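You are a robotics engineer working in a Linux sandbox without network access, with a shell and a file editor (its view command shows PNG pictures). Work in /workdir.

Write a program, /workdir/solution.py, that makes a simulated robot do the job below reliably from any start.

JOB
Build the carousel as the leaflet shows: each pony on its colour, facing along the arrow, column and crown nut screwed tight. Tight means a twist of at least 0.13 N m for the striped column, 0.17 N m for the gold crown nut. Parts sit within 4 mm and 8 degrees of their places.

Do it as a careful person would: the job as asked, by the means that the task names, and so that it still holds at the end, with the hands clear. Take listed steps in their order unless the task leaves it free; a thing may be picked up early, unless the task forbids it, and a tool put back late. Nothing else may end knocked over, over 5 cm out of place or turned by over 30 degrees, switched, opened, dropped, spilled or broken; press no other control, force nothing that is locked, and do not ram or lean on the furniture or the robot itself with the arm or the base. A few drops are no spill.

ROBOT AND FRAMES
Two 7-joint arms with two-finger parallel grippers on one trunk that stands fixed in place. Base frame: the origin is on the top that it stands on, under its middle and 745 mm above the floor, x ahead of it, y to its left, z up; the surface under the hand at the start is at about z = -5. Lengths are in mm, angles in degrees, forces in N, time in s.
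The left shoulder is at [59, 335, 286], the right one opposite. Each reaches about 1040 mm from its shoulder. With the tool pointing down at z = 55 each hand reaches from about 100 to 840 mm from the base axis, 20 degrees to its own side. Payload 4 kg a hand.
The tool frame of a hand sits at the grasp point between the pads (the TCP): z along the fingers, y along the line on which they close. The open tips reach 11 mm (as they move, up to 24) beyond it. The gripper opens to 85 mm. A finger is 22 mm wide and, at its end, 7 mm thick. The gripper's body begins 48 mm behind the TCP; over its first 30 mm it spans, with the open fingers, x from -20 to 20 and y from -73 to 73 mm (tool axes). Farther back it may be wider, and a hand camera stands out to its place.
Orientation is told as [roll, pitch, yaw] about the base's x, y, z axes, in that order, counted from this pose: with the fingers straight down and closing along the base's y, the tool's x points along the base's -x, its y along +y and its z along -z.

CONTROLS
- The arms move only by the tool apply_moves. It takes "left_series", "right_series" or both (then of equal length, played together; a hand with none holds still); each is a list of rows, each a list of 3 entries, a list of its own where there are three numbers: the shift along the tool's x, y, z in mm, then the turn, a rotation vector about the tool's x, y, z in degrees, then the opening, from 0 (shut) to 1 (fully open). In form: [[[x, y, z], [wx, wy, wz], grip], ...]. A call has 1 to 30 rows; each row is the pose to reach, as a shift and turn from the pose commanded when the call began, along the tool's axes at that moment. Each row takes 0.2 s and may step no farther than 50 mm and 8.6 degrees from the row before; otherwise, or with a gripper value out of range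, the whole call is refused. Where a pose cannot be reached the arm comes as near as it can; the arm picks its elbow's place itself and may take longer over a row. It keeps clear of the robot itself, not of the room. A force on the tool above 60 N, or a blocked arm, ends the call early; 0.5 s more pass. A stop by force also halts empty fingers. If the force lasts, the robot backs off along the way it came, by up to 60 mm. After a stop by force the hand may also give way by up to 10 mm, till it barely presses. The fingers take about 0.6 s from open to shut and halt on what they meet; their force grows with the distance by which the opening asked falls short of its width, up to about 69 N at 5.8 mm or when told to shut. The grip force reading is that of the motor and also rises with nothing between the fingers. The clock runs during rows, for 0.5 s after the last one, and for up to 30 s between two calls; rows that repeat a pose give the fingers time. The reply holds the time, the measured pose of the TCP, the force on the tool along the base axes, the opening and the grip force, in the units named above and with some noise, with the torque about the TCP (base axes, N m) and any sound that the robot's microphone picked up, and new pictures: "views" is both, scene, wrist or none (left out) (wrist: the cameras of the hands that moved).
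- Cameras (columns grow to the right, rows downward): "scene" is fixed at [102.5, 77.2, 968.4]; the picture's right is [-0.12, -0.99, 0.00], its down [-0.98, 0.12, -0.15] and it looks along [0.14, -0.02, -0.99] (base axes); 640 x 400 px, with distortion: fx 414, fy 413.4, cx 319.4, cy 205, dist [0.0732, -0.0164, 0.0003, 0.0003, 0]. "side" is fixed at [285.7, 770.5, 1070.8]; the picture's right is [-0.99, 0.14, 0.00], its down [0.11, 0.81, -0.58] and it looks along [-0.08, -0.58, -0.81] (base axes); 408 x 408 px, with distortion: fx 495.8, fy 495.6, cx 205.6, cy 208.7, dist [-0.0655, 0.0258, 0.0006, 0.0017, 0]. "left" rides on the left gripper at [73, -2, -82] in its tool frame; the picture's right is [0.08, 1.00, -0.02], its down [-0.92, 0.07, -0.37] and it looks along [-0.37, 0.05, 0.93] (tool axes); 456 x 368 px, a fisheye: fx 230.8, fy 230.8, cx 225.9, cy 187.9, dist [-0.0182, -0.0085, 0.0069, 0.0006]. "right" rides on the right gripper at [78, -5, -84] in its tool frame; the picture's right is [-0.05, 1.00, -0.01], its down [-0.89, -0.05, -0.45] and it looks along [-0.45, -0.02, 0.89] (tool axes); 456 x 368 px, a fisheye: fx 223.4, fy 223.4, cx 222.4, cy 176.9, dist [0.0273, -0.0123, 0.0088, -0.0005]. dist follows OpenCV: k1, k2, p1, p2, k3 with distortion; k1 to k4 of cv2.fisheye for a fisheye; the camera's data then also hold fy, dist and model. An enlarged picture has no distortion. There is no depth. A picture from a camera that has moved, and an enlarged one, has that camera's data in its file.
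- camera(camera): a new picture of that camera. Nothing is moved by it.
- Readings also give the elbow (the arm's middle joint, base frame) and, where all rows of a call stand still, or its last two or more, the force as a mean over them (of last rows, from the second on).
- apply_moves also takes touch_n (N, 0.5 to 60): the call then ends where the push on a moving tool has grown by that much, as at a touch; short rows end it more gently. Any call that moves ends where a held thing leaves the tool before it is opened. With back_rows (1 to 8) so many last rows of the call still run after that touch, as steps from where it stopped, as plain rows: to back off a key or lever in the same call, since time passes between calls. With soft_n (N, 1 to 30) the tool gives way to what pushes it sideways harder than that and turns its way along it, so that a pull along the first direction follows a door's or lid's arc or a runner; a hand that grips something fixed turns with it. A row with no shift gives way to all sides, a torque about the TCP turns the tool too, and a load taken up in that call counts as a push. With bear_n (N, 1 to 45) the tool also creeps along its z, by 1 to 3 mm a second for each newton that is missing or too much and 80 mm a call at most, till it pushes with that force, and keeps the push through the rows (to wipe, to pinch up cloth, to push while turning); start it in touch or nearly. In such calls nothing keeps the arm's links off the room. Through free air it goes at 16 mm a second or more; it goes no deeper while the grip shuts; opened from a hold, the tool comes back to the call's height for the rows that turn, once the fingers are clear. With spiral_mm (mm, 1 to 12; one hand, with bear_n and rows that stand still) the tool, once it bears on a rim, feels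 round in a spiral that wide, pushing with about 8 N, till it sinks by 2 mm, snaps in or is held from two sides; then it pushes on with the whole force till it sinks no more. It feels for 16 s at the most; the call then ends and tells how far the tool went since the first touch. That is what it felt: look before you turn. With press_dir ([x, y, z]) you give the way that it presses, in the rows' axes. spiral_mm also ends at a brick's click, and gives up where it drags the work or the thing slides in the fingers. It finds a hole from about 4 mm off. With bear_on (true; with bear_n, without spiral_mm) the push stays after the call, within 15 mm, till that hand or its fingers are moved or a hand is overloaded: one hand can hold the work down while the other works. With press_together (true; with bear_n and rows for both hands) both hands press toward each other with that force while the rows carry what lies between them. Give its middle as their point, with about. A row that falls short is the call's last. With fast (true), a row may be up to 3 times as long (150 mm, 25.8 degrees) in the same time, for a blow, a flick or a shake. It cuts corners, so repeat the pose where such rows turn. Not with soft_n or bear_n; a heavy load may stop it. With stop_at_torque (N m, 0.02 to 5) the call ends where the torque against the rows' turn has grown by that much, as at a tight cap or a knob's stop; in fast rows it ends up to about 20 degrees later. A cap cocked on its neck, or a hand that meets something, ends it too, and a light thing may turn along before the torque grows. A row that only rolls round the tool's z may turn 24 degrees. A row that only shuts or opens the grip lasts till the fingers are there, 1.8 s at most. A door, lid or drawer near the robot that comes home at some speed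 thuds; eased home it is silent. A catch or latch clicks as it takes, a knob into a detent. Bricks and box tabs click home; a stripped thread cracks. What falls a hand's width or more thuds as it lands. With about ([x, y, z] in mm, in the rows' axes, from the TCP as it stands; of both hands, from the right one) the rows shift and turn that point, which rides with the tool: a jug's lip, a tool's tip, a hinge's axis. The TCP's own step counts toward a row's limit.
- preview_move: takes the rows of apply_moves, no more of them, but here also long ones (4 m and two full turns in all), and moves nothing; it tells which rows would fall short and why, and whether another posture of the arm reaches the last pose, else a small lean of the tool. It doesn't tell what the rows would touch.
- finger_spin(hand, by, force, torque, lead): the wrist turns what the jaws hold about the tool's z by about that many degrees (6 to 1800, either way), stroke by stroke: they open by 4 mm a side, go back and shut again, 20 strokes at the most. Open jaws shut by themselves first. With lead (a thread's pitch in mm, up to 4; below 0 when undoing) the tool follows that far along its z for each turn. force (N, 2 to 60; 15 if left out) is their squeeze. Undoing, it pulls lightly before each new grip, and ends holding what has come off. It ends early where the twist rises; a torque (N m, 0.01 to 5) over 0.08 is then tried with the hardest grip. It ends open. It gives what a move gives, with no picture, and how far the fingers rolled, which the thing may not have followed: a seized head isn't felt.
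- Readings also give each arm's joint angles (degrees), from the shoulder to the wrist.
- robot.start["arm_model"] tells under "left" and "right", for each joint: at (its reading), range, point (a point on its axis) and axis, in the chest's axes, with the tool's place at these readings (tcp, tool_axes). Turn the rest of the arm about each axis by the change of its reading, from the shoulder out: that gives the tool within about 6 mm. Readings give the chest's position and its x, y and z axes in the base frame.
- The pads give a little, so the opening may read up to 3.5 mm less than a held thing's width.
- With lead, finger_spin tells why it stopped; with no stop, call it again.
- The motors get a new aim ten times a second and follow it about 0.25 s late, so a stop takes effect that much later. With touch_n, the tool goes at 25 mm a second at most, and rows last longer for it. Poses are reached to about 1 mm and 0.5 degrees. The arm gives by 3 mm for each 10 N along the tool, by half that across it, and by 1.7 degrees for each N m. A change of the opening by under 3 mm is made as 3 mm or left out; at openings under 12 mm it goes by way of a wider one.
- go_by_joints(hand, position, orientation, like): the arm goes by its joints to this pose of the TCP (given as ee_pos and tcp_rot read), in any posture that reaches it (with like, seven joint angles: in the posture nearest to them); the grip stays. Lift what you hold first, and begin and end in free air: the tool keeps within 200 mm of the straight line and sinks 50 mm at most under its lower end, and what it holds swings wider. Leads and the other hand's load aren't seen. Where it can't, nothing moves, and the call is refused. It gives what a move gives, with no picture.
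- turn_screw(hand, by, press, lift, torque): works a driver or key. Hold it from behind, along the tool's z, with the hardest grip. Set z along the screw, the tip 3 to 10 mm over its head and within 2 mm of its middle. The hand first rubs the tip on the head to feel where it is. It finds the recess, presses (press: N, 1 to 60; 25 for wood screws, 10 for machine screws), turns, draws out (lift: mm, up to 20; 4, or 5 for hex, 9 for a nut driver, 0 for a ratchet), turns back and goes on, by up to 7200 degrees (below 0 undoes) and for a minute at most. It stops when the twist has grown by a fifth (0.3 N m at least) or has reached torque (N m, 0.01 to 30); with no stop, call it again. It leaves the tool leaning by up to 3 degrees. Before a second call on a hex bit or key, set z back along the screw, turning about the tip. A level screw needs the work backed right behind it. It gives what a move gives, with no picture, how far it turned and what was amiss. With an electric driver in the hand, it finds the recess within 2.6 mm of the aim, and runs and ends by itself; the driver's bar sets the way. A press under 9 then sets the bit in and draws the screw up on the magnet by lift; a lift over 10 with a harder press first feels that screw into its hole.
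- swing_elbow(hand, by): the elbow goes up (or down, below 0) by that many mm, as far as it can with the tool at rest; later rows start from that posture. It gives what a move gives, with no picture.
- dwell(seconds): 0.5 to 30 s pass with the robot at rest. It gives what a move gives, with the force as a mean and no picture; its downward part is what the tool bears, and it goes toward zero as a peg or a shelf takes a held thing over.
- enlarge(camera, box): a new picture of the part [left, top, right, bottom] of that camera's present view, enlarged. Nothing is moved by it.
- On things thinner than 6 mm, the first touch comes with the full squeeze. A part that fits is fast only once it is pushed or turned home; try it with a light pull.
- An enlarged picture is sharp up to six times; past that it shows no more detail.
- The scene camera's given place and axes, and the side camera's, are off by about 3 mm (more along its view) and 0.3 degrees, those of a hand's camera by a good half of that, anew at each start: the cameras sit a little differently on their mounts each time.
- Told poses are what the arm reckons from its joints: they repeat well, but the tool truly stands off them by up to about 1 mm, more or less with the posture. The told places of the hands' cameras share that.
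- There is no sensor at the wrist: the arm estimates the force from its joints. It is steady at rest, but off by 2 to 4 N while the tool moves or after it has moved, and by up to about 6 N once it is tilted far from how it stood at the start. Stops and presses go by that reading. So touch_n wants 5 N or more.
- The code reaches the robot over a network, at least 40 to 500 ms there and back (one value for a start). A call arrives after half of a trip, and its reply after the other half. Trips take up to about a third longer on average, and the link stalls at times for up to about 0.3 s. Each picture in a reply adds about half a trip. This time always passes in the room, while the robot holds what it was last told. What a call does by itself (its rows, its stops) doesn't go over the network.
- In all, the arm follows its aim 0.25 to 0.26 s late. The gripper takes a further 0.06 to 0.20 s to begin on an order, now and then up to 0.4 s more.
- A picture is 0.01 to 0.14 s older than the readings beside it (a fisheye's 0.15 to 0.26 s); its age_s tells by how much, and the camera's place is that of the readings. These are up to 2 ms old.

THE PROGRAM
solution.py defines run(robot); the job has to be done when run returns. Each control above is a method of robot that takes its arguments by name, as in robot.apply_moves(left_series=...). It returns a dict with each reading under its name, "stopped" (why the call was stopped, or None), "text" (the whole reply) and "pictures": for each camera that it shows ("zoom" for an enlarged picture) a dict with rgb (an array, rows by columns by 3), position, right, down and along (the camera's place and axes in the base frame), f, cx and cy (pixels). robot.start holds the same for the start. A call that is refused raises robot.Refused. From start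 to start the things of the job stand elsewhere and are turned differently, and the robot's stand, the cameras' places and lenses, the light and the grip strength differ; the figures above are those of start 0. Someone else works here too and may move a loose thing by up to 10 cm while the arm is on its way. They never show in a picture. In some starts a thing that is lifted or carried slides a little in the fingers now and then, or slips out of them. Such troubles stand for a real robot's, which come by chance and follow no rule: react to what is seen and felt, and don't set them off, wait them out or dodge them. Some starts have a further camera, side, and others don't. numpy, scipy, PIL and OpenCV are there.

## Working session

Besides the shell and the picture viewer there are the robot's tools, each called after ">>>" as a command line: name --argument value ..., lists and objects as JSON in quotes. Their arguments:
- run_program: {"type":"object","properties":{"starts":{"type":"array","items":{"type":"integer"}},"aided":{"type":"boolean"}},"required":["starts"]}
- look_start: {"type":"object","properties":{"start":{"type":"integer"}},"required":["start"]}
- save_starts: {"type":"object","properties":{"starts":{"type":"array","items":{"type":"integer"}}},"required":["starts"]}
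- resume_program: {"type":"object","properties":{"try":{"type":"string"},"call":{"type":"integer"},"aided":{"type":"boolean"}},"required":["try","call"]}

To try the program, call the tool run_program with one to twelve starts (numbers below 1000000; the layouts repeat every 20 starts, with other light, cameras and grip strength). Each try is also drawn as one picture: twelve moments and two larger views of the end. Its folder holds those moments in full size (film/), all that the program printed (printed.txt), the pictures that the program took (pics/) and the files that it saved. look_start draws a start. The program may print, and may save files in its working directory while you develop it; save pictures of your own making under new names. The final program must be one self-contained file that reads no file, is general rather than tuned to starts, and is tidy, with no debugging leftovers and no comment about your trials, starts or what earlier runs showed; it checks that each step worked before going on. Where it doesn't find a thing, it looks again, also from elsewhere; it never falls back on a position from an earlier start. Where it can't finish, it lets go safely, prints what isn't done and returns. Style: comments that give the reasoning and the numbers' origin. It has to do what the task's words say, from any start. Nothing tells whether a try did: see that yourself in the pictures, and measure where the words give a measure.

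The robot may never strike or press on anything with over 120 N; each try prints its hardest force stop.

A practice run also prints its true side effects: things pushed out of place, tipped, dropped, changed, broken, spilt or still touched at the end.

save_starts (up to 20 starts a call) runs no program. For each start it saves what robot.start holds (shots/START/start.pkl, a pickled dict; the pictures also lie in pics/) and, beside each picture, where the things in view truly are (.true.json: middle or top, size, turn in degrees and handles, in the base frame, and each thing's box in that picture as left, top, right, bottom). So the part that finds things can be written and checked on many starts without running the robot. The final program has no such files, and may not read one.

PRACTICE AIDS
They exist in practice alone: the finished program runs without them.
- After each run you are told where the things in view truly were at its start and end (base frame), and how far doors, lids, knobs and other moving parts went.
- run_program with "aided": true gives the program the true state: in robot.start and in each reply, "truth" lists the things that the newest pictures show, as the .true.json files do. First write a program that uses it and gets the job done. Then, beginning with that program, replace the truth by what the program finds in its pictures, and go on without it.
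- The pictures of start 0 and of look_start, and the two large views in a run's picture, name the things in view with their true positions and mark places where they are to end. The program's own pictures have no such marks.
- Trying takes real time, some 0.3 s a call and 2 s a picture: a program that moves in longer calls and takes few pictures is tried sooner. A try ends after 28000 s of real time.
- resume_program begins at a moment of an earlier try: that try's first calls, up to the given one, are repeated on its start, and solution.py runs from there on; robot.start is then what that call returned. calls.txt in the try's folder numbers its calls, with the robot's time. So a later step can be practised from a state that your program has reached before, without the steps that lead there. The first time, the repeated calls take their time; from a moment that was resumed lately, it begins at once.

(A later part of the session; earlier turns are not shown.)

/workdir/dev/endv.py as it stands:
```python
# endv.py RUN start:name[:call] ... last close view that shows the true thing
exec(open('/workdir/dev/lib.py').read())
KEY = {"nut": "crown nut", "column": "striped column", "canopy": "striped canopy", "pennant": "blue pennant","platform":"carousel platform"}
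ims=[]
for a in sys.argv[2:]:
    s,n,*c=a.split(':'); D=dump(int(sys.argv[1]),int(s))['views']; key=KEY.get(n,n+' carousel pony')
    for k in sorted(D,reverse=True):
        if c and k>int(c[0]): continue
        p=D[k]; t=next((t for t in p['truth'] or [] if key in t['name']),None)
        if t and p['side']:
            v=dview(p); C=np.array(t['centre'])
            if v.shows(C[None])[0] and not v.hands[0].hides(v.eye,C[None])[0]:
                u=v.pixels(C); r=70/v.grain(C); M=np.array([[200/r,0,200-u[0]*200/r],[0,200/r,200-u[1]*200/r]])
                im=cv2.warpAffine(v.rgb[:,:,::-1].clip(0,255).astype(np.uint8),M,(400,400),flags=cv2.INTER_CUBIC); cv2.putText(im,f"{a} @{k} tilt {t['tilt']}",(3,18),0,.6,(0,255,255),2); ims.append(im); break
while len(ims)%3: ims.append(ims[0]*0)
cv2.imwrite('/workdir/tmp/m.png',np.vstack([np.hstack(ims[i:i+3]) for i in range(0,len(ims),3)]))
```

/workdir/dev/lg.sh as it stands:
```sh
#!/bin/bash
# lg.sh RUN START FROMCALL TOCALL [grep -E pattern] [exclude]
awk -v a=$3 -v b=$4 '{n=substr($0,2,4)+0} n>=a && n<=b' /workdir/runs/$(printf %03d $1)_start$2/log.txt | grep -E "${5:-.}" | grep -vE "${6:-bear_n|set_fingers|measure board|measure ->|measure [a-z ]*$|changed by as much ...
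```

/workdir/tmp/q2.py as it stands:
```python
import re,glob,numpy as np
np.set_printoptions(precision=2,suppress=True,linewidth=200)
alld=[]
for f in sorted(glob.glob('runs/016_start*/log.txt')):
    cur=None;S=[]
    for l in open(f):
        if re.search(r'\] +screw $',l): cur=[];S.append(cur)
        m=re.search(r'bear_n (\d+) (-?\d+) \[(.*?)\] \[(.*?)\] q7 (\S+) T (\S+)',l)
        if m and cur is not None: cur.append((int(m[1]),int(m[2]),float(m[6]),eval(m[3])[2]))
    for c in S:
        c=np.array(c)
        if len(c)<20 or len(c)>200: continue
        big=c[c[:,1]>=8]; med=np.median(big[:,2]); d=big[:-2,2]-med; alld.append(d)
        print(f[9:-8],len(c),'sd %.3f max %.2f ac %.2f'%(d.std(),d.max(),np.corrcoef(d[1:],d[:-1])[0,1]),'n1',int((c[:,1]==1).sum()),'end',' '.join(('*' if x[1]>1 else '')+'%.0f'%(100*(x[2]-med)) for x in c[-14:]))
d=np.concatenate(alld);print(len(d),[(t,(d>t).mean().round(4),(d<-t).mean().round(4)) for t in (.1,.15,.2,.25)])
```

```bash
cd /workdir && dev/lg.sh 17 1 472 722 "slide|bear_n|screw|!!|release" "zzz" | grep -vE "sl \[[^]]* -?[01]\.[0-9]*\]" | sed 's/bear_n //; s/,//g' | awk '/sl /{print $1,"peck",$6,$7,$8;next} /q7/{printf "%s:%s/%s z%s T%s | ", $1,$2,$3,$6,$NF; next} {print}' | tr -d ']' | fold -w 4000 | tail -22; python3 dev/endv.py 17 1:nut:730 1:nut:735 1:nut:742; dev/lg.sh 17 1 722 738 "nut m=|slide" zzz
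```

```text
476 peck [358.8 77.9 184.9
481 peck [360.5 77.7 187.9
486 peck [359.3 78.5 187.8
491 peck [359.6 78.6 187.8
496 peck [358.5 77.5 185.1
496 screw 
497:6/43 z184.4 T-0.08 | 498:6/43 z184.1 T-0.05 | 499:6/43 z183.8 T-0.15 | 500:6/43 z183.5 T-0.03 | 501:6/43 z183.4 T-0.05 | 501 release 
507:6/43 z181.9 T-0.07 | 508:6/43 z181.5 T-0.04 | 509:6/43 z181.1 T-0.12 | 510:6/43 z180.8 T-0.07 | 511:6/43 z180.5 T0.02 | 511 release 
518:6/43 z181.9 T-0.05 | 519:6/43 z181.5 T-0.01 | 520:6/43 z181.2 T-0.09 | 521:6/43 z180.5 T-0.03 | 522:6/43 z180.3 T-0.04 | 522 release 
528:6/43 z177.3 T-0.06 | 528 release 
535:6/43 z179.6 T0.01 | 536:10/8 z179.5 T-0.01 | 537:10/8 z179.3 T-0.02 | 538:10/8 z179.1 T-0.03 | 539:10/8 z179.2 T-0.04 | 540:10/8 z178.9 T-0.10 | 541:10/8 z178.3 T-0.06 | 542:10/8 z178.2 T-0.08 | 543:10/8 z178.0 T-0.11 | 544:10/8 z177.9 T-0.12 | 545:10/8 z177.7 T-0.11 | 546:10/8 z177.5 T-0.06 | 547:10/8 z177.3 T-0.05 | 548:10/8 z177.2 T-0.08 | 549:10/8 z177.0 T-0.08 | 550:10/8 z176.8 T-0.09 | 551:10/8 z176.6 T-0.07 | 552:10/8 z176.5 T-0.02 | 553:10/8 z176.4 T-0.08 | 554:10/8 z176.2 T-0.09 | 554 release 
561:10/8 z176.2 T-0.06 | 562:10/8 z176.0 T-0.05 | 562 release 
569:10/8 z178.9 T0.00 | 570:10/8 z178.7 T-0.06 | 571:10/8 z178.6 T-0.05 | 572:10/8 z178.4 T0.00 | 573:10/8 z178.4 T-0.03 | 574:10/8 z178.2 T0.07 | 575:10/1 z178.1 T0.07 | 576:10/1 z178.0 T0.04 | 577:10/1 z177.9 T0.04 | 578:10/1 z177.9 T0.04 | 579:6/1 z177.8 T0.00 | 580:6/1 z177.8 T0.01 | 581:6/1 z177.8 T-0.01 | 582:6/1 z177.8 T-0.02 | 583:10/8 z177.6 T-0.04 | 584:10/8 z177.4 T-0.04 | 585:10/8 z177.2 T-0.04 | 586:10/8 z177.1 T0.00 | 587:10/8 z176.9 T0.00 | 588:10/8 z176.1 T0.05 | 589:10/8 z174.6 T0.05 | 589 release 
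596:10/8 z178.1 T0.01 | 597:10/8 z176.7 T0.07 | 598:10/1 z176.6 T0.02 | 599:10/1 z176.3 T-0.01 | 600:10/1 z176.3 T-0.05 | 601:10/1 z176.0 T-0.06 | 602:10/8 z174.4 T0.02 | 602 release 
609:10/8 z176.8 T0.00 | 610:10/8 z175.6 T0.05 | 611:10/8 z174.6 T0.04 | 611 release 
617:10/8 z176.9 T-0.03 | 618:10/8 z175.6 T0.08 | 619:10/1 z175.4 T0.05 | 620:10/1 z175.1 T0.07 | 621:10/1 z175.0 T0.07 | 622:10/1 z174.7 T0.09 | 623:6/1 z174.6 T0.10 | 624:6/1 z174.2 T0.06 | 625:6/1 z174.0 T0.05 | 626:6/1 z173.9 T0.05 | 627:14/1 z173.6 T-0.02 | 628:14/1 z173.1 T0.05 | 629:14/1 z172.9 T0.11 | 630:14/1 z172.9 T0.10 | 631:8/1 z172.8 T0.15 | 632:8/1 z172.8 T0.16 | 633:8/1 z172.8 T0.16 | 634:8/1 z172.8 T0.17 | 635:20/1 z172.8 T0.08 | 636:20/1 z172.8 T0.11 | 637:20/1 z172.7 T0.10 | 638:20/1 z172.7 T0.12 | 639:5/1 z172.8 T0.10 | 640:5/1 z172.8 T0.18 | 641:5/1 z172.8 T0.14 | 642:5/1 z172.8 T0.17 | 642 release 
648:10/8 z175.0 T-0.02 | 649:10/8 z173.8 T-0.06 | 649 release 
655:10/8 z176.9 T0.06 | 656:10/8 z175.6 T-0.07 | 657:10/8 z174.3 T0.01 | 657 release 
663:10/8 z176.7 T0.10 | 664:10/1 z176.5 T0.06 | 665:10/1 z176.2 T0.06 | 666:10/1 z176.1 T0.07 | 667:10/1 z175.8 T0.02 | 668:6/1 z175.6 T-0.02 | 669:6/1 z175.6 T0.00 | 670:6/1 z175.3 T-0.08 | 671:6/1 z175.2 T-0.04 | 672:10/8 z173.8 T0.05 | 672 release 
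679:10/8 z177.0 T0.08 | 680:10/1 z176.7 T0.03 | 681:10/1 z176.5 T0.08 | 682:10/1 z176.3 T0.01 | 683:10/1 z175.9 T0.02 | 684:10/8 z174.1 T0.11 | 685:10/1 z173.9 T0.12 | 686:10/1 z173.6 T0.07 | 687:10/1 z173.3 T0.07 | 688:10/1 z173.0 T0.07 | 689:6/1 z172.9 T0.07 | 690:6/1 z172.9 T0.17 | 691:6/1 z172.8 T0.17 | 692:6/1 z172.8 T0.13 | 693:14/1 z172.8 T0.16 | 694:14/1 z172.8 T0.24 | 695:14/1 z172.8 T0.17 | 696:14/1 z172.8 T0.19 | 697:8/1 z172.8 T0.19 | 698:8/1 z172.8 T0.17 | 699:8/1 z172.8 T0.20 | 700:8/1 z172.8 T0.16 | 701:20/1 z172.6 T0.17 | 702:20/1 z172.6 T0.15 | 703:20/1 z172.6 T0.15 | 704:20/1 z172.5 T0.23 | 705:5/1 z172.6 T0.20 | 706:5/1 z172.6 T0.15 | 707:5/1 z172.6 T0.16 | 708:5/1 z172.6 T0.16 | 708 release 
714:10/8 z177.7 T0.34 | 715:10/1 z177.5 T0.28 | 716:10/1 z177.2 T0.23 | 717:10/1 z176.9 T0.18 | 718:10/1 z176.5 T0.23 | 718 screw -> {'column'}
718 release 
730 fit#141 measure nut m=0.64 [365.4 84.8 147.3] yaw 61.0 lean 0.1 | err [0.4 -1.2 -2.3] yaw -157 tilt 0
734 fit#144 sight nut m=0.60 [365.7 85.5 147.3] yaw 60.7 lean 0.2 | err [0.7 -0.6 -2.2] yaw -157 tilt 0
734 fit#145 sight nut m=0.60 [365.7 85.5 147.3] yaw 60.7 lean 0.2 | err [0.7 -0.6 -2.2] yaw -157 tilt 0
735 sl [-0.2 -0.1 0.3] [365.8 85.5 218.4] yaw 135.8 lean 179.9 F [3.8 -1. -2.] T -0.19 w 42.8
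736 sl [0.2 0.1 -0.3] [365.4 85.3 180.9] yaw 135.8 lean 179.9 F [2.8 0.2 1.2] T -0.16 w 42.8
```

View /workdir/tmp/m.png

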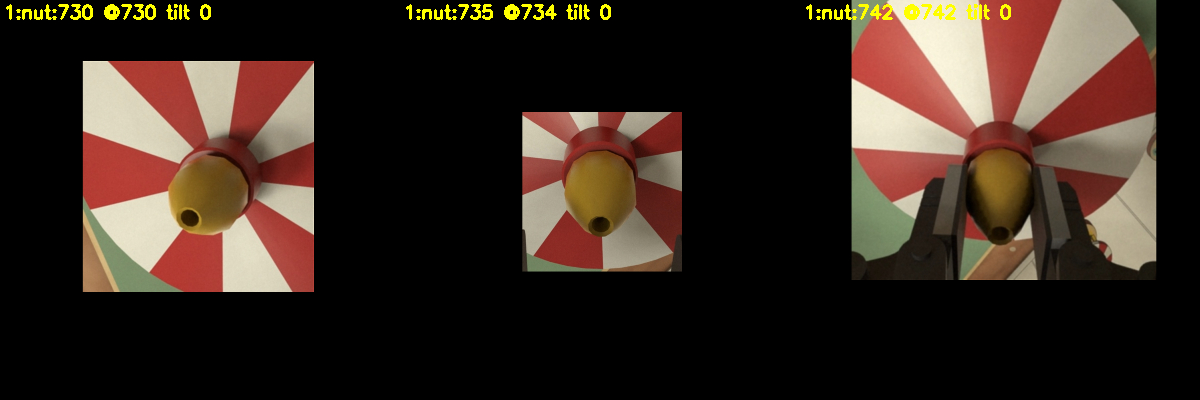

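```bash
cd /workdir && for s in 1 3 4 5 6 8 18 19; do echo -n "S$s gf: "; grep -E "set_fingers -> [a-z]+ 0.0 reads 2" runs/017_start$s/log.txt | awk '{printf "%s/%s/%s ", substr($(NF-5),1,1),$(NF-2),$NF}' | cut -c1-150; echo; done;  dev/lg.sh 17 1 560 718 "bear_n|0.0 reads" "zzz" | sed 's/bear_n //; s/,//g' | tr -d '[]' | awk '/q7/{if($1>=586&&($1<=642||$1>705))printf "%s/%s z%s F%s q%d T%s|", $2,$3,$6,$9,$11,$NF; next} {printf "\nw%s gf%s: ",$(NF-2),$NF}'; echo; sed 's/016_start/017_start/; s/len(c)>200/len(c)>400/' tmp/q2.py > tmp/q2b.py; python3 tmp/q2b.py
```

```text
S1 gf: l/25.1/33.0 r/26.0/33.0 r/26.4/33.3 r/26.4/32.5 r/26.4/32.6 r/26.7/32.6 r/26.4/32.8 r/26.7/33.3 r/29.4/32.8 r/28.5/32.7 r/25.1/32.6 r/25.1/33.0 r/25.1

S3 gf: l/25.9/75.8 r/28.0/75.7 r/28.0/75.6 r/28.0/75.4 r/28.0/69.6 r/28.0/75.8 l/26.4/75.8 l/26.9/75.3 l/26.9/75.7 l/26.4/75.1 l/25.9/75.9 

S4 gf: r/25.5/33.0 l/27.3/32.9 r/22.9/32.8 r/27.5/32.9 r/27.5/32.9 r/27.3/33.1 r/27.3/32.6 r/27.5/32.0 

S5 gf: l/26.0/47.8 l/27.6/47.7 l/22.8/47.8 l/22.8/47.8 r/28.1/47.4 r/26.8/47.6 r/28.1/48.3 r/28.1/47.7 r/27.6/47.7 r/27.2/48.1 r/29.1/47.9 r/26.4/48.0 r/26.4

S6 gf: r/26.5/66.0 r/27.9/65.4 r/27.9/65.6 r/28.3/65.6 r/28.3/65.9 r/28.3/65.2 r/28.8/65.9 

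S8 gf: l/26.9/32.3 r/28.1/32.3 r/28.1/32.2 r/28.1/32.6 r/27.6/33.1 r/27.6/32.9 r/27.6/32.6 

S18 gf: l/26.4/59.8 l/28.1/59.9 l/27.5/59.5 l/27.5/59.3 l/27.5/59.4 l/28.4/59.7 

S19 gf: r/25.6/39.3 l/27.2/38.1 l/27.2/40.0 l/27.2/40.2 l/27.2/40.0 l/27.6/40.2 l/27.2/39.2 


w25.7 gf32.7: 
w25.1 gf32.8: 10/8 z177.1 F8.7 q-43 T0.00|10/8 z176.9 F9.7 q-50 T0.00|10/8 z176.1 F8.2 q-57 T0.05|10/8 z174.6 F5.6 q-63 T0.05|
w26.0 gf32.7: 10/8 z178.1 F6.3 q27 T0.01|10/8 z176.7 F7.8 q20 T0.07|10/1 z176.6 F8.6 q19 T0.02|10/1 z176.3 F9.3 q18 T-0.01|10/1 z176.3 F9.9 q18 T-0.05|10/1 z176.0 F9.7 q17 T-0.06|10/8 z174.4 F6.5 q10 T0.02|
w26.0 gf32.6: 10/8 z176.8 F5.1 q28 T0.00|10/8 z175.6 F8.9 q21 T0.05|10/8 z174.6 F6.0 q14 T0.04|
w26.0 gf32.3: 10/8 z176.9 F6.1 q29 T-0.03|10/8 z175.6 F6.2 q22 T0.08|10/1 z175.4 F9.8 q21 T0.05|10/1 z175.1 F9.0 q20 T0.07|10/1 z175.0 F9.4 q19 T0.07|10/1 z174.7 F9.2 q18 T0.09|6/1 z174.6 F5.2 q17 T0.10|6/1 z174.2 F7.5 q16 T0.06|6/1 z174.0 F5.8 q16 T0.05|6/1 z173.9 F5.5 q15 T0.05|14/1 z173.6 F11.2 q14 T-0.02|14/1 z173.1 F13.4 q13 T0.05|14/1 z172.9 F13.2 q12 T0.11|14/1 z172.9 F13.3 q11 T0.10|8/1 z172.8 F9.9 q10 T0.15|8/1 z172.8 F6.9 q9 T0.16|8/1 z172.8 F7.3 q9 T0.16|8/1 z172.8 F8.8 q8 T0.17|20/1 z172.8 F16.2 q7 T0.08|20/1 z172.8 F19.6 q6 T0.11|20/1 z172.7 F19.8 q5 T0.10|20/1 z172.7 F20.0 q5 T0.12|5/1 z172.8 F11.4 q4 T0.10|5/1 z172.8 F5.9 q3 T0.18|5/1 z172.8 F5.5 q2 T0.14|5/1 z172.8 F5.5 q1 T0.17|
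w25.7 gf32.7: 
w25.7 gf33.0: 
w25.7 gf32.9: 
w25.7 gf32.9: 5/1 z172.6 F8.3 q2 T0.15|5/1 z172.6 F7.9 q2 T0.16|5/1 z172.6 F6.5 q1 T0.16|
w25.1 gf32.7: 10/8 z177.7 F3.8 q35 T0.34|10/1 z177.5 F6.8 q33 T0.28|10/1 z177.2 F8.9 q32 T0.23|10/1 z176.9 F9.3 q32 T0.18|10/1 z176.5 F9.1 q31 T0.23|
start1 61 sd 0.048 max 0.10 ac 0.30 n1 12 end *10 *11 10 14 13 14 12 13 14 18 21 27 24 23
start1 145 sd 0.055 max 0.14 ac 0.46 n1 76 end 20 21 19 19 27 24 19 20 20 *38 32 27 22 27
start18 56 sd 0.050 max 0.10 ac 0.18 n1 16 end *7 *14 15 15 14 16 18 11 10 33 55 61 66 55
start19 153 sd 0.067 max 0.17 ac 0.10 n1 84 end 11 10 10 8 2 3 0 -9 *9 *47 53 60 69 60
start3 49 sd 0.051 max 0.08 ac 0.10 n1 8 end *-1 *2 *-4 *-6 *11 5 0 2 4 *38 37 31 37 41
start3 49 sd 0.059 max 0.12 ac -0.05 n1 8 end *5 *4 *-2 *-4 *-3 *13 11 12 17 23 24 30 29 27
start4 62 sd 0.058 max 0.12 ac -0.10 n1 28 end 1 -1 *3 *10 11 -6 -2 -3 *6 *26 21 22 18 27
start5 108 sd 0.070 max 0.14 ac -0.12 n1 40 end 18 10 20 11 9 17 15 11 16 13 38 38 37 48
start5 106 sd 0.081 max 0.23 ac -0.07 n1 36 end *-6 *1 *7 *-3 *-1 *-21 *-6 *-1 *5 *46 56 38 43 50
start6 93 sd 0.057 max 0.12 ac -0.13 n1 16 end *-5 *3 *-3 *9 *0 *-4 *6 *9 *10 *30 62 51 49 51
start8 88 sd 0.056 max 0.14 ac 0.42 n1 12 end *6 *12 13 12 8 4 6 6 6 27 41 37 41 40
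612 [(0.1, np.float64(0.0441), np.float64(0.0376)), (0.15, np.float64(0.0049), np.float64(0.0082)), (0.2, np.float64(0.0016), np.float64(0.0016)), (0.25, np.float64(0.0), np.float64(0.0))]
```

```bash
cd /workdir; wc -l src/*.py
```

```text
   84 src/a_geometry.py
  206 src/b_shapes.py
  231 src/c_vision.py
  181 src/d_arm.py
   93 src/e_kit.py
  300 src/f_bench.py
  292 src/g_handling.py
  163 src/h_job.py
 1550 total
```

```bash
cd /workdir; sed -n 1,420p src/h_job.py
```

```text
# --------------------------------------------------------------------- job

def sits(off):
    """Whether a part at this pose from its seat is in it, by a margin to the 4 mm and 8 degrees allowed."""
    return np.linalg.norm(off[:2, 3]) < 3 and -THREAD - 4 < off[2, 3] < 3 and lean(off) < 7


def askew(name, off):
    return wrap(heading(off), KINDS[name].period) if KINDS[name].period else 0


class Job(Handler):
    def __init__(self, robot):
        super().__init__(robot)
        self.tight = set()

    def screw(self, plan, thread):
        """Screws the load down the rest of its thread, stroke by stroke, till it holds more than the twist asked.

        The platform stands loose and turns along at 0.08 N m, and at 0.02 more for each newton that presses it down.
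        But the press uses up the pads' friction, so the part is tried with several presses.
        """
        arm, name = plan.arm, plan.arm.load.name
        top, free, turned, stalls = arm.pose[2, 3], arm.twists[-6:], 0, 0

        def pivot():
            return frame(place(arm.pose @ arm.load.pose, plan.hold[:3, 3]))

        def twist_after(degrees, press):
            nonlocal turned
            turned += degrees
            angles = np.linspace(0, -degrees, 1 + math.ceil(degrees / 8))[1:]
            self.insist(arm.play([pivot() @ turn(Z, angle) @ inverse(pivot()) @ arm.pose for angle in angles], bear_n=press))
            return arm.twists[-1] - np.median(free)

        def creep():
            return top - min(thread, PITCH * turned / 360) - arm.pose[2, 3]

        while turned < 360 * (thread / PITCH + 2):
            start = turned
            while turned == start or turned - start < -STROKE - 30 and creep() < 3:
                if PITCH * turned / 360 < thread - 2.7:    # the stop is still far
                    twist_after(43, 6)
                elif twist_after(8, 10) > 0.1:
                    for press in (10, 6, 14, 8, 20, 5):
                        held = np.mean([twist_after(1, press) for _ in range(4)])
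                        stalls = stalls + 1 if held > 0.09 else 0
                        if held > TIGHT[name] + 0.07:    # a reading is off by 0.07, this mean by half that
                            return
                        if stalls == 15:
                            return print(f"the {name} is at its stop, but the pads slip before its twist is proved")
                        if not stalls:
                            break
                if not stalls:
                    free.append(arm.twists[-1])
            level = shift(z=creep()) @ pivot() @ turn(Z, heading(arm.pose) + 180) @ POINTING_DOWN
            self.release(arm, plan.grip)
            self.insist(arm.slide(level) or arm.play([arm.pose @ turn(Z, (start - turned) * k / 12) for k in range(1, 13)]))
            self.close_on(arm, plan.grip, self.thing(name, arm.pose @ inverse(plan.hold)))
        raise Setback(f"the {name} does not come tight")

    def misfit(self, thing):
        """A part's pose from its final seat, as the views that measured it show both."""
        seat = SEATS[thing.name]
        if seat.base in self.built and apart(thing.pose, self.goal(seat))[0] < 40:
            base, match = fit(self.thing(seat.base), self.views, [3, 3, 1, 0, 0, 5], self.others(seat.base))
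            if match > LIKELY:
                self.note(base)
        return inverse(self.goal(seat)) @ thing.pose

    def choose(self, thing, off):
        """The plan for a part's next move: a turn in its seat, into its seat, upright, or else to where there is room."""
        name, seat = thing.name, SEATS[thing.name]
        if sits(off):
            seat = dataclasses.replace(seat.turned(heading(off)), sweep=seat.sweep or -askew(name, off))
            return self.plan(thing, self.takes(thing), [seat])
        if stands(thing):
            takes, yaws = self.takes(thing, not seat.sweep), np.arange(0, 360, KINDS[name].period or 15)
        else:    # only the pennant goes straight from lying to its seat, where it is turned afterwards
            takes, yaws = self.takes(thing), range(0, 360 * (name == "pennant"), 15)
        return (self.plan(thing, takes, [seat.turned(yaw) for yaw in yaws]) or self.plan(thing, takes, self.rests(thing))
                or self.plan(thing, self.takes(thing, True), self.rests(thing) if stands(thing) else self.lay_bys(thing)))

    def move(self, thing, off):
        plan = self.choose(thing, off)
        if plan is None:
            self.wary = False
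            raise Setback(f"no hand gets at the {thing.name}")
        try:
            self.grasp(plan, thing)
            origin = plan.arm.pose @ plan.arm.load.pose
            try:
                if not sits(off):
                    self.put(plan)
            except Setback:
                self.mishaps.append((plan.arm, plan.arm.pose))
                self.put_aside(plan, origin)
                raise
            if plan.seat.sweep == STROKE:
                self.screw(plan, max(0, THREAD + off[2, 3] * sits(off)))
                self.tight.add(thing.name)
            elif sits(off):
                self.insist(plan.arm.slide(plan.arm.pose @ turn(Z, -plan.seat.sweep)))
        except Setback:
            self.mishaps.append((plan.arm, thing.pose @ plan.hold))
            raise
        finally:
            self.withdraw(plan)

    def set_upright(self, name):
        """Stands a lying part up. Tells whether it was seen to stand already."""
        thing = self.locate(name)
        if not stands(thing):
            self.move(thing, self.misfit(thing))
        return stands(thing)

    def advance(self, name):
        """Brings a part one move nearer to its place. Tells whether it was seen to be there already."""
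        thing = self.locate(name)
        off = self.misfit(thing)
        if not sits(off) or abs(askew(name, off)) > 7 or name in TIGHT.keys() - self.tight:
            self.move(thing, off)
            return False
        # A part that looks alike in several turns passes on the heading of what bears it.
        self.poses[name] = self.goal(SEATS[name]) @ upright(off[:3, 3] * Z, askew(name, off))
        self.built.append(name)
        return True

    def persist(self, step, name, attempts):
        """Repeats a step till it reports success. After a setback the platform may have moved too."""
        troubled = False
        for _ in range(attempts):
            try:
                if troubled:
                    troubled = False
                    self.locate("canopy" if "canopy" in self.built else "platform")
                if step(name):
                    return True
            except Setback as trouble:
                print(trouble)
                troubled = True
        return False

    def build(self):
        self.survey()
        nut_stands = False
        for name in SEATS:
            if name in ("column", "canopy") and not nut_stands:    # before it rolls away, or the canopy overhangs it
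                nut_stands = self.persist(self.set_upright, "nut", 5)
            if name == "pennant":    # the nut may have turned the platform and the canopy by different amounts
                self.persist(lambda part: self.measure(self.thing(part)), "platform", 1)
            if not self.persist(self.advance, name, 10):
                raise Setback(f"the {name} could not be fitted")


def run(robot):
    job = Job(robot)
    try:
        job.build()
    except Setback as trouble:
        print(f"{trouble}; not done:", ", ".join(name for name in SEATS if name not in job.built))
```

```bash
cd /workdir; cat src/a_geometry.py src/b_shapes.py
```

```text
import contextlib
import dataclasses
import functools
import itertools
import math

import cv2
import numpy as np
from scipy.spatial import ConvexHull
from scipy.spatial.transform import Rotation

X, Y, Z = np.eye(3)


class Setback(Exception):
    """A step did not work; it may be tried again."""


class NoWay(Setback):
    """A hand cannot get there from where it is."""


# ---------------------------------------------------------------- geometry
# Poses are 4 x 4 matrices; lengths are in mm and angles in degrees.

def unit(v):
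    return np.asarray(v, float) / np.linalg.norm(v, axis=-1, keepdims=True)


def frame(origin=(0, 0, 0), axes=np.eye(3)):
    pose = np.eye(4)
    pose[:3, :3], pose[:3, 3] = axes, origin
    return pose


def shift(x=0.0, y=0.0, z=0.0):
    return frame((x, y, z))


def turn(axis, degrees):
    return frame(axes=Rotation.from_rotvec(unit(axis) * degrees, degrees=True).as_matrix())


def inverse(pose):
    return frame(-pose[:3, :3].T @ pose[:3, 3], pose[:3, :3].T)


def place(pose, points):
    return np.asarray(points) @ pose[:3, :3].T + pose[:3, 3]


def turn_vector(pose):
    return Rotation.from_matrix(pose[:3, :3]).as_rotvec(degrees=True)


def apart(a, b):
    """Distance and angle between two poses."""
    step = inverse(a) @ b
    return np.linalg.norm(step[:3, 3]), np.linalg.norm(turn_vector(step))


def between(a, b, share):
    step = inverse(a) @ b
    axes = Rotation.from_rotvec(turn_vector(step) * share, degrees=True).as_matrix()
    return a @ frame(step[:3, 3] * share, axes)


def heading(pose):
    return math.degrees(math.atan2(pose[1, 0], pose[0, 0]))


def lean(pose):
    return math.degrees(math.acos(np.clip(pose[2, 2], -1, 1)))


def wrap(degrees, period=360.0):
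    return (degrees + period / 2) % period - period / 2


def upright(origin, degrees=0.0):
    return frame(origin) @ turn(Z, degrees)


POINTING_DOWN = turn(Y, 180)    # the tool's axes at roll = pitch = yaw = 0


# ------------------------------------------------------------------ shapes
# A shape is a list of convex pieces, each a colour and its corner points.

class Shape:
    def __init__(self, pieces):
        self.pieces = [(colour, np.array(corners, float)) for colour, corners in pieces]
        self.colours = np.array([colour for colour, _ in pieces] + ["nothing"])
        self.corners = np.vstack([corners for _, corners in self.pieces])
        self.low, self.high = self.corners.min(0), self.corners.max(0)
        self.middle = (self.low + self.high) / 2
        self.radius = np.linalg.norm(self.corners - self.middle, axis=1).max()
        self.slack = max(1.6, self.radius / 30)    # how far off a rough match may be
        planes, edges, self.owners = [], [], []
        for number, (_, corners) in enumerate(self.pieces):
            hull = ConvexHull(corners)
            planes.append(np.unique(hull.equations.round(6), axis=0))
            normals = hull.equations[:, :3]
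            for face, k in itertools.product(range(len(normals)), range(3)):
                other = hull.neighbors[face, k]
                if face < other and normals[face] @ normals[other] < 0.99999:
                    edges.append([*corners[np.delete(hull.simplices[face], k)], normals[face], normals[other]])
                    self.owners.append(number)
        self.edges, self.owners = np.array(edges), np.array(self.owners)
        self.planes = np.vstack(planes).astype(np.float32)
        self.firsts = np.cumsum([0] + [len(p) for p in planes[:-1]])

    def skin(self):
        """Points a few millimetres apart along all edges."""
        spacing = max(3, self.radius / 50)
        points = np.vstack([np.linspace(a, b, 2 + int(np.linalg.norm(b - a) / spacing)) for a, b, _, _ in self.edges])
        return points[np.unique(np.round(points / spacing), axis=0, return_index=True)[1]]

    def hit(self, eye, points):
        """The piece (-1: none) that each ray from the eye meets first, and at what share of the way to its point."""
        slope = (points - eye).astype(np.float32) @ self.planes[:, :3].T + np.float32(1e-9)
        share = -(self.planes @ np.r_[eye, 1].astype(np.float32)) / slope
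        enters = np.maximum.reduceat(np.where(slope < 0, share, 0), self.firsts, axis=1)
        leaves = np.minimum.reduceat(np.where(slope > 0, share, np.inf), self.firsts, axis=1)
        enters[(enters >= leaves) | (enters <= 0)] = np.inf
        return np.where(np.isfinite(enters.min(1)), enters.argmin(1), -1), enters.min(1)

    def gap(self, points, enough):
        """About how far the nearest of the points lies outside the shape, but no more than enough."""
        points = points[((points > self.low - enough) & (points < self.high + enough)).all(1)]
        heights = points.astype(np.float32) @ self.planes[:, :3].T + self.planes[:, 3]
        return np.maximum.reduceat(heights, self.firsts, axis=1).min(initial=enough)

    def outline(self, eye, spacing, finest):
        """Points on the borders of colour that the eye sees, with their outward normals and inner colours."""
        a, b, n1, n2 = self.edges.transpose(1, 0, 2)
        rim = np.flatnonzero(np.sum((eye - a) * n1, 1) * np.sum((eye - a) * n2, 1) < 0)
        ends = np.r_[0, np.cumsum(np.linalg.norm(np.cross(b - a, unit(a - eye))[rim], axis=1))]
        share, index = np.modf(np.interp(np.arange(spacing / 2, ends[-1], spacing), ends, np.arange(len(ends))))
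        index = rim[index.astype(int)]
        points = a[index] + share[:, None] * (b - a)[index]
        normals = unit(np.cross((b - a)[index], points - eye))
        normals *= np.sign(np.sum(normals * (n1 + n2)[index], 1))[:, None]
        deeper, inner, outer = (self.hit(eye, points + side * normals)[0] for side in (-finest, -0.3, 0.3))
        colours = self.colours[inner]
        seen = (inner == self.owners[index]) & (colours == self.colours[deeper]) & (colours != self.colours[outer])
        return points[seen], normals[seen], colours[seen]


def block(xs, ys, zs):
    return list(itertools.product(xs, ys, zs))


def lathe(profile, angles=range(0, 360, 15)):
    """A profile of (radius, z) swept about z."""
    return [(r * math.cos(a), r * math.sin(a), z) for r, z in profile for a in np.radians(angles)]


def plate(outline, half):
    """An outline of (x, z) with a half thickness along y."""
    return [(x, y, z) for x, z in outline for y in (-half, half)]


def tip_reach(opening):
    """How far the fingertips lie beyond the TCP: they swing on 57.5 mm links, from 11 mm open to 24 mm shut."""
    return math.sqrt(57.5**2 - (opening / 2 - 5.7)**2) - 33


@functools.lru_cache(maxsize=None)
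def gripper_shape(opening, first=0, last=None):
    """The hand in its tool frame, or a run of its pieces: two pads, two fingers, links, body and camera."""
    y, z = opening / 2, tip_reach(opening)
    finger = [(11, [(y, z), (y + 7.5, z), (y + 7.5, z - 37.5), (y, z - 37.5)]),
              (8, [(y + 7, z - 5), (y + 13, z - 11), (y + 16, z - 38), (y + 7, z - 38)]),
              (14, [(y + 14, z - 34), (y + 32, z - 47), (60 + y / 3, -55 - y / 2), (60 + y / 4, -94), (25, -94)]),
              (20, [(y + 1, z - 39), (y + 14, z - 39), (y + 15, z - 48), (20, -84), (6, -78)])]
    pieces = [[(x, side * v, w) for v, w in outline for x in (-half, half)]
              for half, outline in finger for side in (-1, 1)]
    pieces += [block((-31, 31), (-22, 22), [-63]) + block((-32, 32), (-43, 43), (-78, -105)),
               lathe([(39, -100), (46, -145), (46, -330)], range(0, 360, 30)),
               block((-54, -34), (-22, 22), (-122, -86)),
               block((0, 80), (-48, 48), (-168, -142)),
               block((30, 100), (-22, 22), (-125, -86))]
    return Shape([("black", piece) for piece in pieces[first:last]])


def pads_shape():
    """The fully open pads in detail, with their rounded tips."""
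    tip = [(side * (6.2 + 4.7 * math.cos(a)), 6.2 + 4.7 * math.sin(a))
           for side in (-1, 1) for a in np.radians([0, 30, 60, 90])]
    pad = np.array(plate(tip + [(-10.9, -26.5), (10.9, -26.5)], 3.3))
    return Shape([("black", pad + side * 45.5 * Y) for side in (-1, 1)])


# The kit's parts at their nominal size (platform 160 mm across, column 130 mm
# high), as measured in enlarged pictures. Each has its origin under its axis.

DECK = 22.0    # height of the platform's deck, in which its origin lies
PONY_COLOURS = ("teal", "purple", "pink", "yellow")    # in the leaflet's order
SOCKETS = {colour: turn(Z, angle) @ shift(x=53) @ turn(Z, 90)    # x runs along the arrow
           for colour, angle in zip(PONY_COLOURS, (0, 90, 270, 180))}


def platform_shape():
    around = range(0, 360, 6)
    arrow = [(x, y, z) for x, y in [(-20, -12), (-20, 12), (12, -12), (12, 12), (30, 0)] for z in (0, 0.1)]
    pieces = [("red", lathe([(80.1, -19.5), (80.1, -2.5)], around)),
              ("wood", lathe([(80, -2.5), (80, -0.6), (79.4, 0)], around)),
              ("gold", lathe([(5, 0), (5, 6.7), (3.4, 11.3)]))]
    for colour, socket in SOCKETS.items():
        pieces += [(colour, place(socket, arrow)), ("black", place(socket, block((-4.2, 4.2), (-4.2, 4.2), (0.1, 0.2))))]
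    return Shape(pieces)


def column_shape():
    bands = itertools.pairwise([13, 21.2, 26.2, 35.4, 40.4, 49.5, 54.5, 63.7, 68.7, 74.2])
    return Shape([("gold", lathe([(15, 0), (15, 8), (12, 13)])),
                  *[(colour, lathe([(radius, low), (radius, high)]))
                    for (colour, radius), (low, high) in zip(itertools.cycle([("cream", 12), ("brick", 12.2)]), bands)],
                  ("gold", lathe([(12, 74.2), (15, 81.5), (14, 82.7)])),
                  ("gold", lathe([(4.7, 82.7), (4.7, 126.5), (3.4, 130)]))])


def pony_shape(colour):
    coat = [[(-18.7, 59.1), (-16.2, 61.6), (9, 61.6), (16.6, 52.9), (16.7, 49.2), (11.4, 45.6), (-11.1, 45.6),
             (-18.9, 48.4)],
            [(-18.9, 48.4), (-23.7, 33.7), (-19.2, 32.2), (-11.1, 45.6)],
            [(11.4, 45.6), (20.8, 32.9), (24.6, 35.2), (16.7, 49.2)],
            [(9, 61.6), (12.2, 74), (19.6, 67.2), (16.6, 52.9)],
            [(12.2, 74), (17.7, 77.9), (30.3, 68.8), (27.7, 64), (19.6, 67.2)]]
    hair = [[(4.3, 61.8), (7.9, 75.3), (13.5, 81.6), (15.9, 78.8), (8.1, 61.3)],
            [(-18.5, 59.9), (-24.8, 60.5), (-29, 49.4), (-27.7, 48.3), (-21.2, 53.4)]]
    return Shape([("gold", block((-4, 4), (-4, 4), (0, 20.2))),
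                  ("gold", lathe([(2.5, 20.2), (2.5, 96), (1.7, 97)], range(0, 360, 30))),
                  ("gold", plate([(-8.3, 52.6), (2.4, 52.6), (3.5, 61.9), (-9.7, 61.9)], 6)),
                  *[(colour, plate(outline, 5.4)) for outline in coat],
                  *[("white", plate(outline, 2.7)) for outline in hair]])


def canopy_shape():
    sectors = [(colour, lathe([(0, 0), (79.5, 0), (79.5, 10.2), (15.8, 29), (0, 29)], np.linspace(a, a + 30, 5)))
               for colour, a in zip(itertools.cycle(("white", "red")), range(0, 360, 30))]
    return Shape(sectors + [("red", lathe([(15.8, 29), (15.8, 44.8)])), ("black", lathe([(5.3, 44.8), (5.3, 44.9)]))])


def nut_shape():
    return Shape([("gold", lathe([(12.6, 0), (13.7, 2.6), (13.7, 14.9), (10, 23.2), (4.5, 32)])),
                  ("black", lathe([(3.2, 32), (3.2, 32.1)])), ("black", lathe([(5.2, -0.1), (5.2, 0)]))])


def pennant_shape():
    knob = [(6 * math.sin(a), 53 + 6 * math.cos(a)) for a in np.radians(range(0, 181, 30))]
    return Shape([("white", lathe([(2.6, 0), (3, 1), (3, 48)], range(0, 360, 30))), ("blue", lathe(knob, range(0, 360, 30))),
                  ("blue", plate([(2.5, 29.5), (2.5, 47.1), (29.8, 38.8)], 1.1))])


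PONY_STANDS = [shift(x, y) for x in (-270, -170) for y in (-75, 10)]


def board_shape():
    """The board's green top, in which its origin lies, with its rim, the stands and the column's dowel."""
    return Shape([("wood", block((-330, 330), (-140, 140), (-5.6, -0.1))),
                  ("green", block((-325, 325), (-135, 135), (-0.1, 0))),
                  *[("wood", place(stand, block((-17, 17), (-17, 17), (0, 13.5)))) for stand in PONY_STANDS],
                  ("wood", place(shift(-220, 90), block((-15, 15), (-15, 15), (0, 13.5)))),
                  ("wood", place(shift(150, -85), lathe([(4, 0), (4, 13.5)], range(0, 360, 45))))])


@functools.lru_cache(maxsize=None)
def surroundings_shape(wary):
    """In the board's frame: the table, the leaning leaflet, and the table's ends, where other things stand.

    Where there is no other way, the ends are left out and a finger may brush the leaflet, which stands loose.
    """
    edge = 175 if wary else 190
    pieces = [block((-700, 700), (-600, 500), (-60, -5.7)),
              block((-520, 520), (edge, 400), [-5]) + block((-520, 520), (edge + 120, 400), [275]),
              block((-700, -430), (-150, 400), (0, 215)), block((410, 700), (-400, 400), (0, 215)),
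              block((365, 410), (-90, 150), (-5, 25))]
    return Shape([("wood", piece) for piece in pieces[:None if wary else 2]])


def trunk_shape():
    """In the base frame: the camera mast with its foot, and the arms' bases, with the berth that the robot keeps."""
    around = range(0, 360, 30)
    pieces = [lathe([(53, -15), (53, 70)], around), block((-110, 78), (-30, 30), (60, 135)),
              lathe([(18, 135), (60, 900)], around),
              *[np.add(lathe([(63, -15), (63, 350)], around), (59, side * 335, 0)) for side in (-1, 1)]]
    return Shape([("black", piece) for piece in pieces])
```

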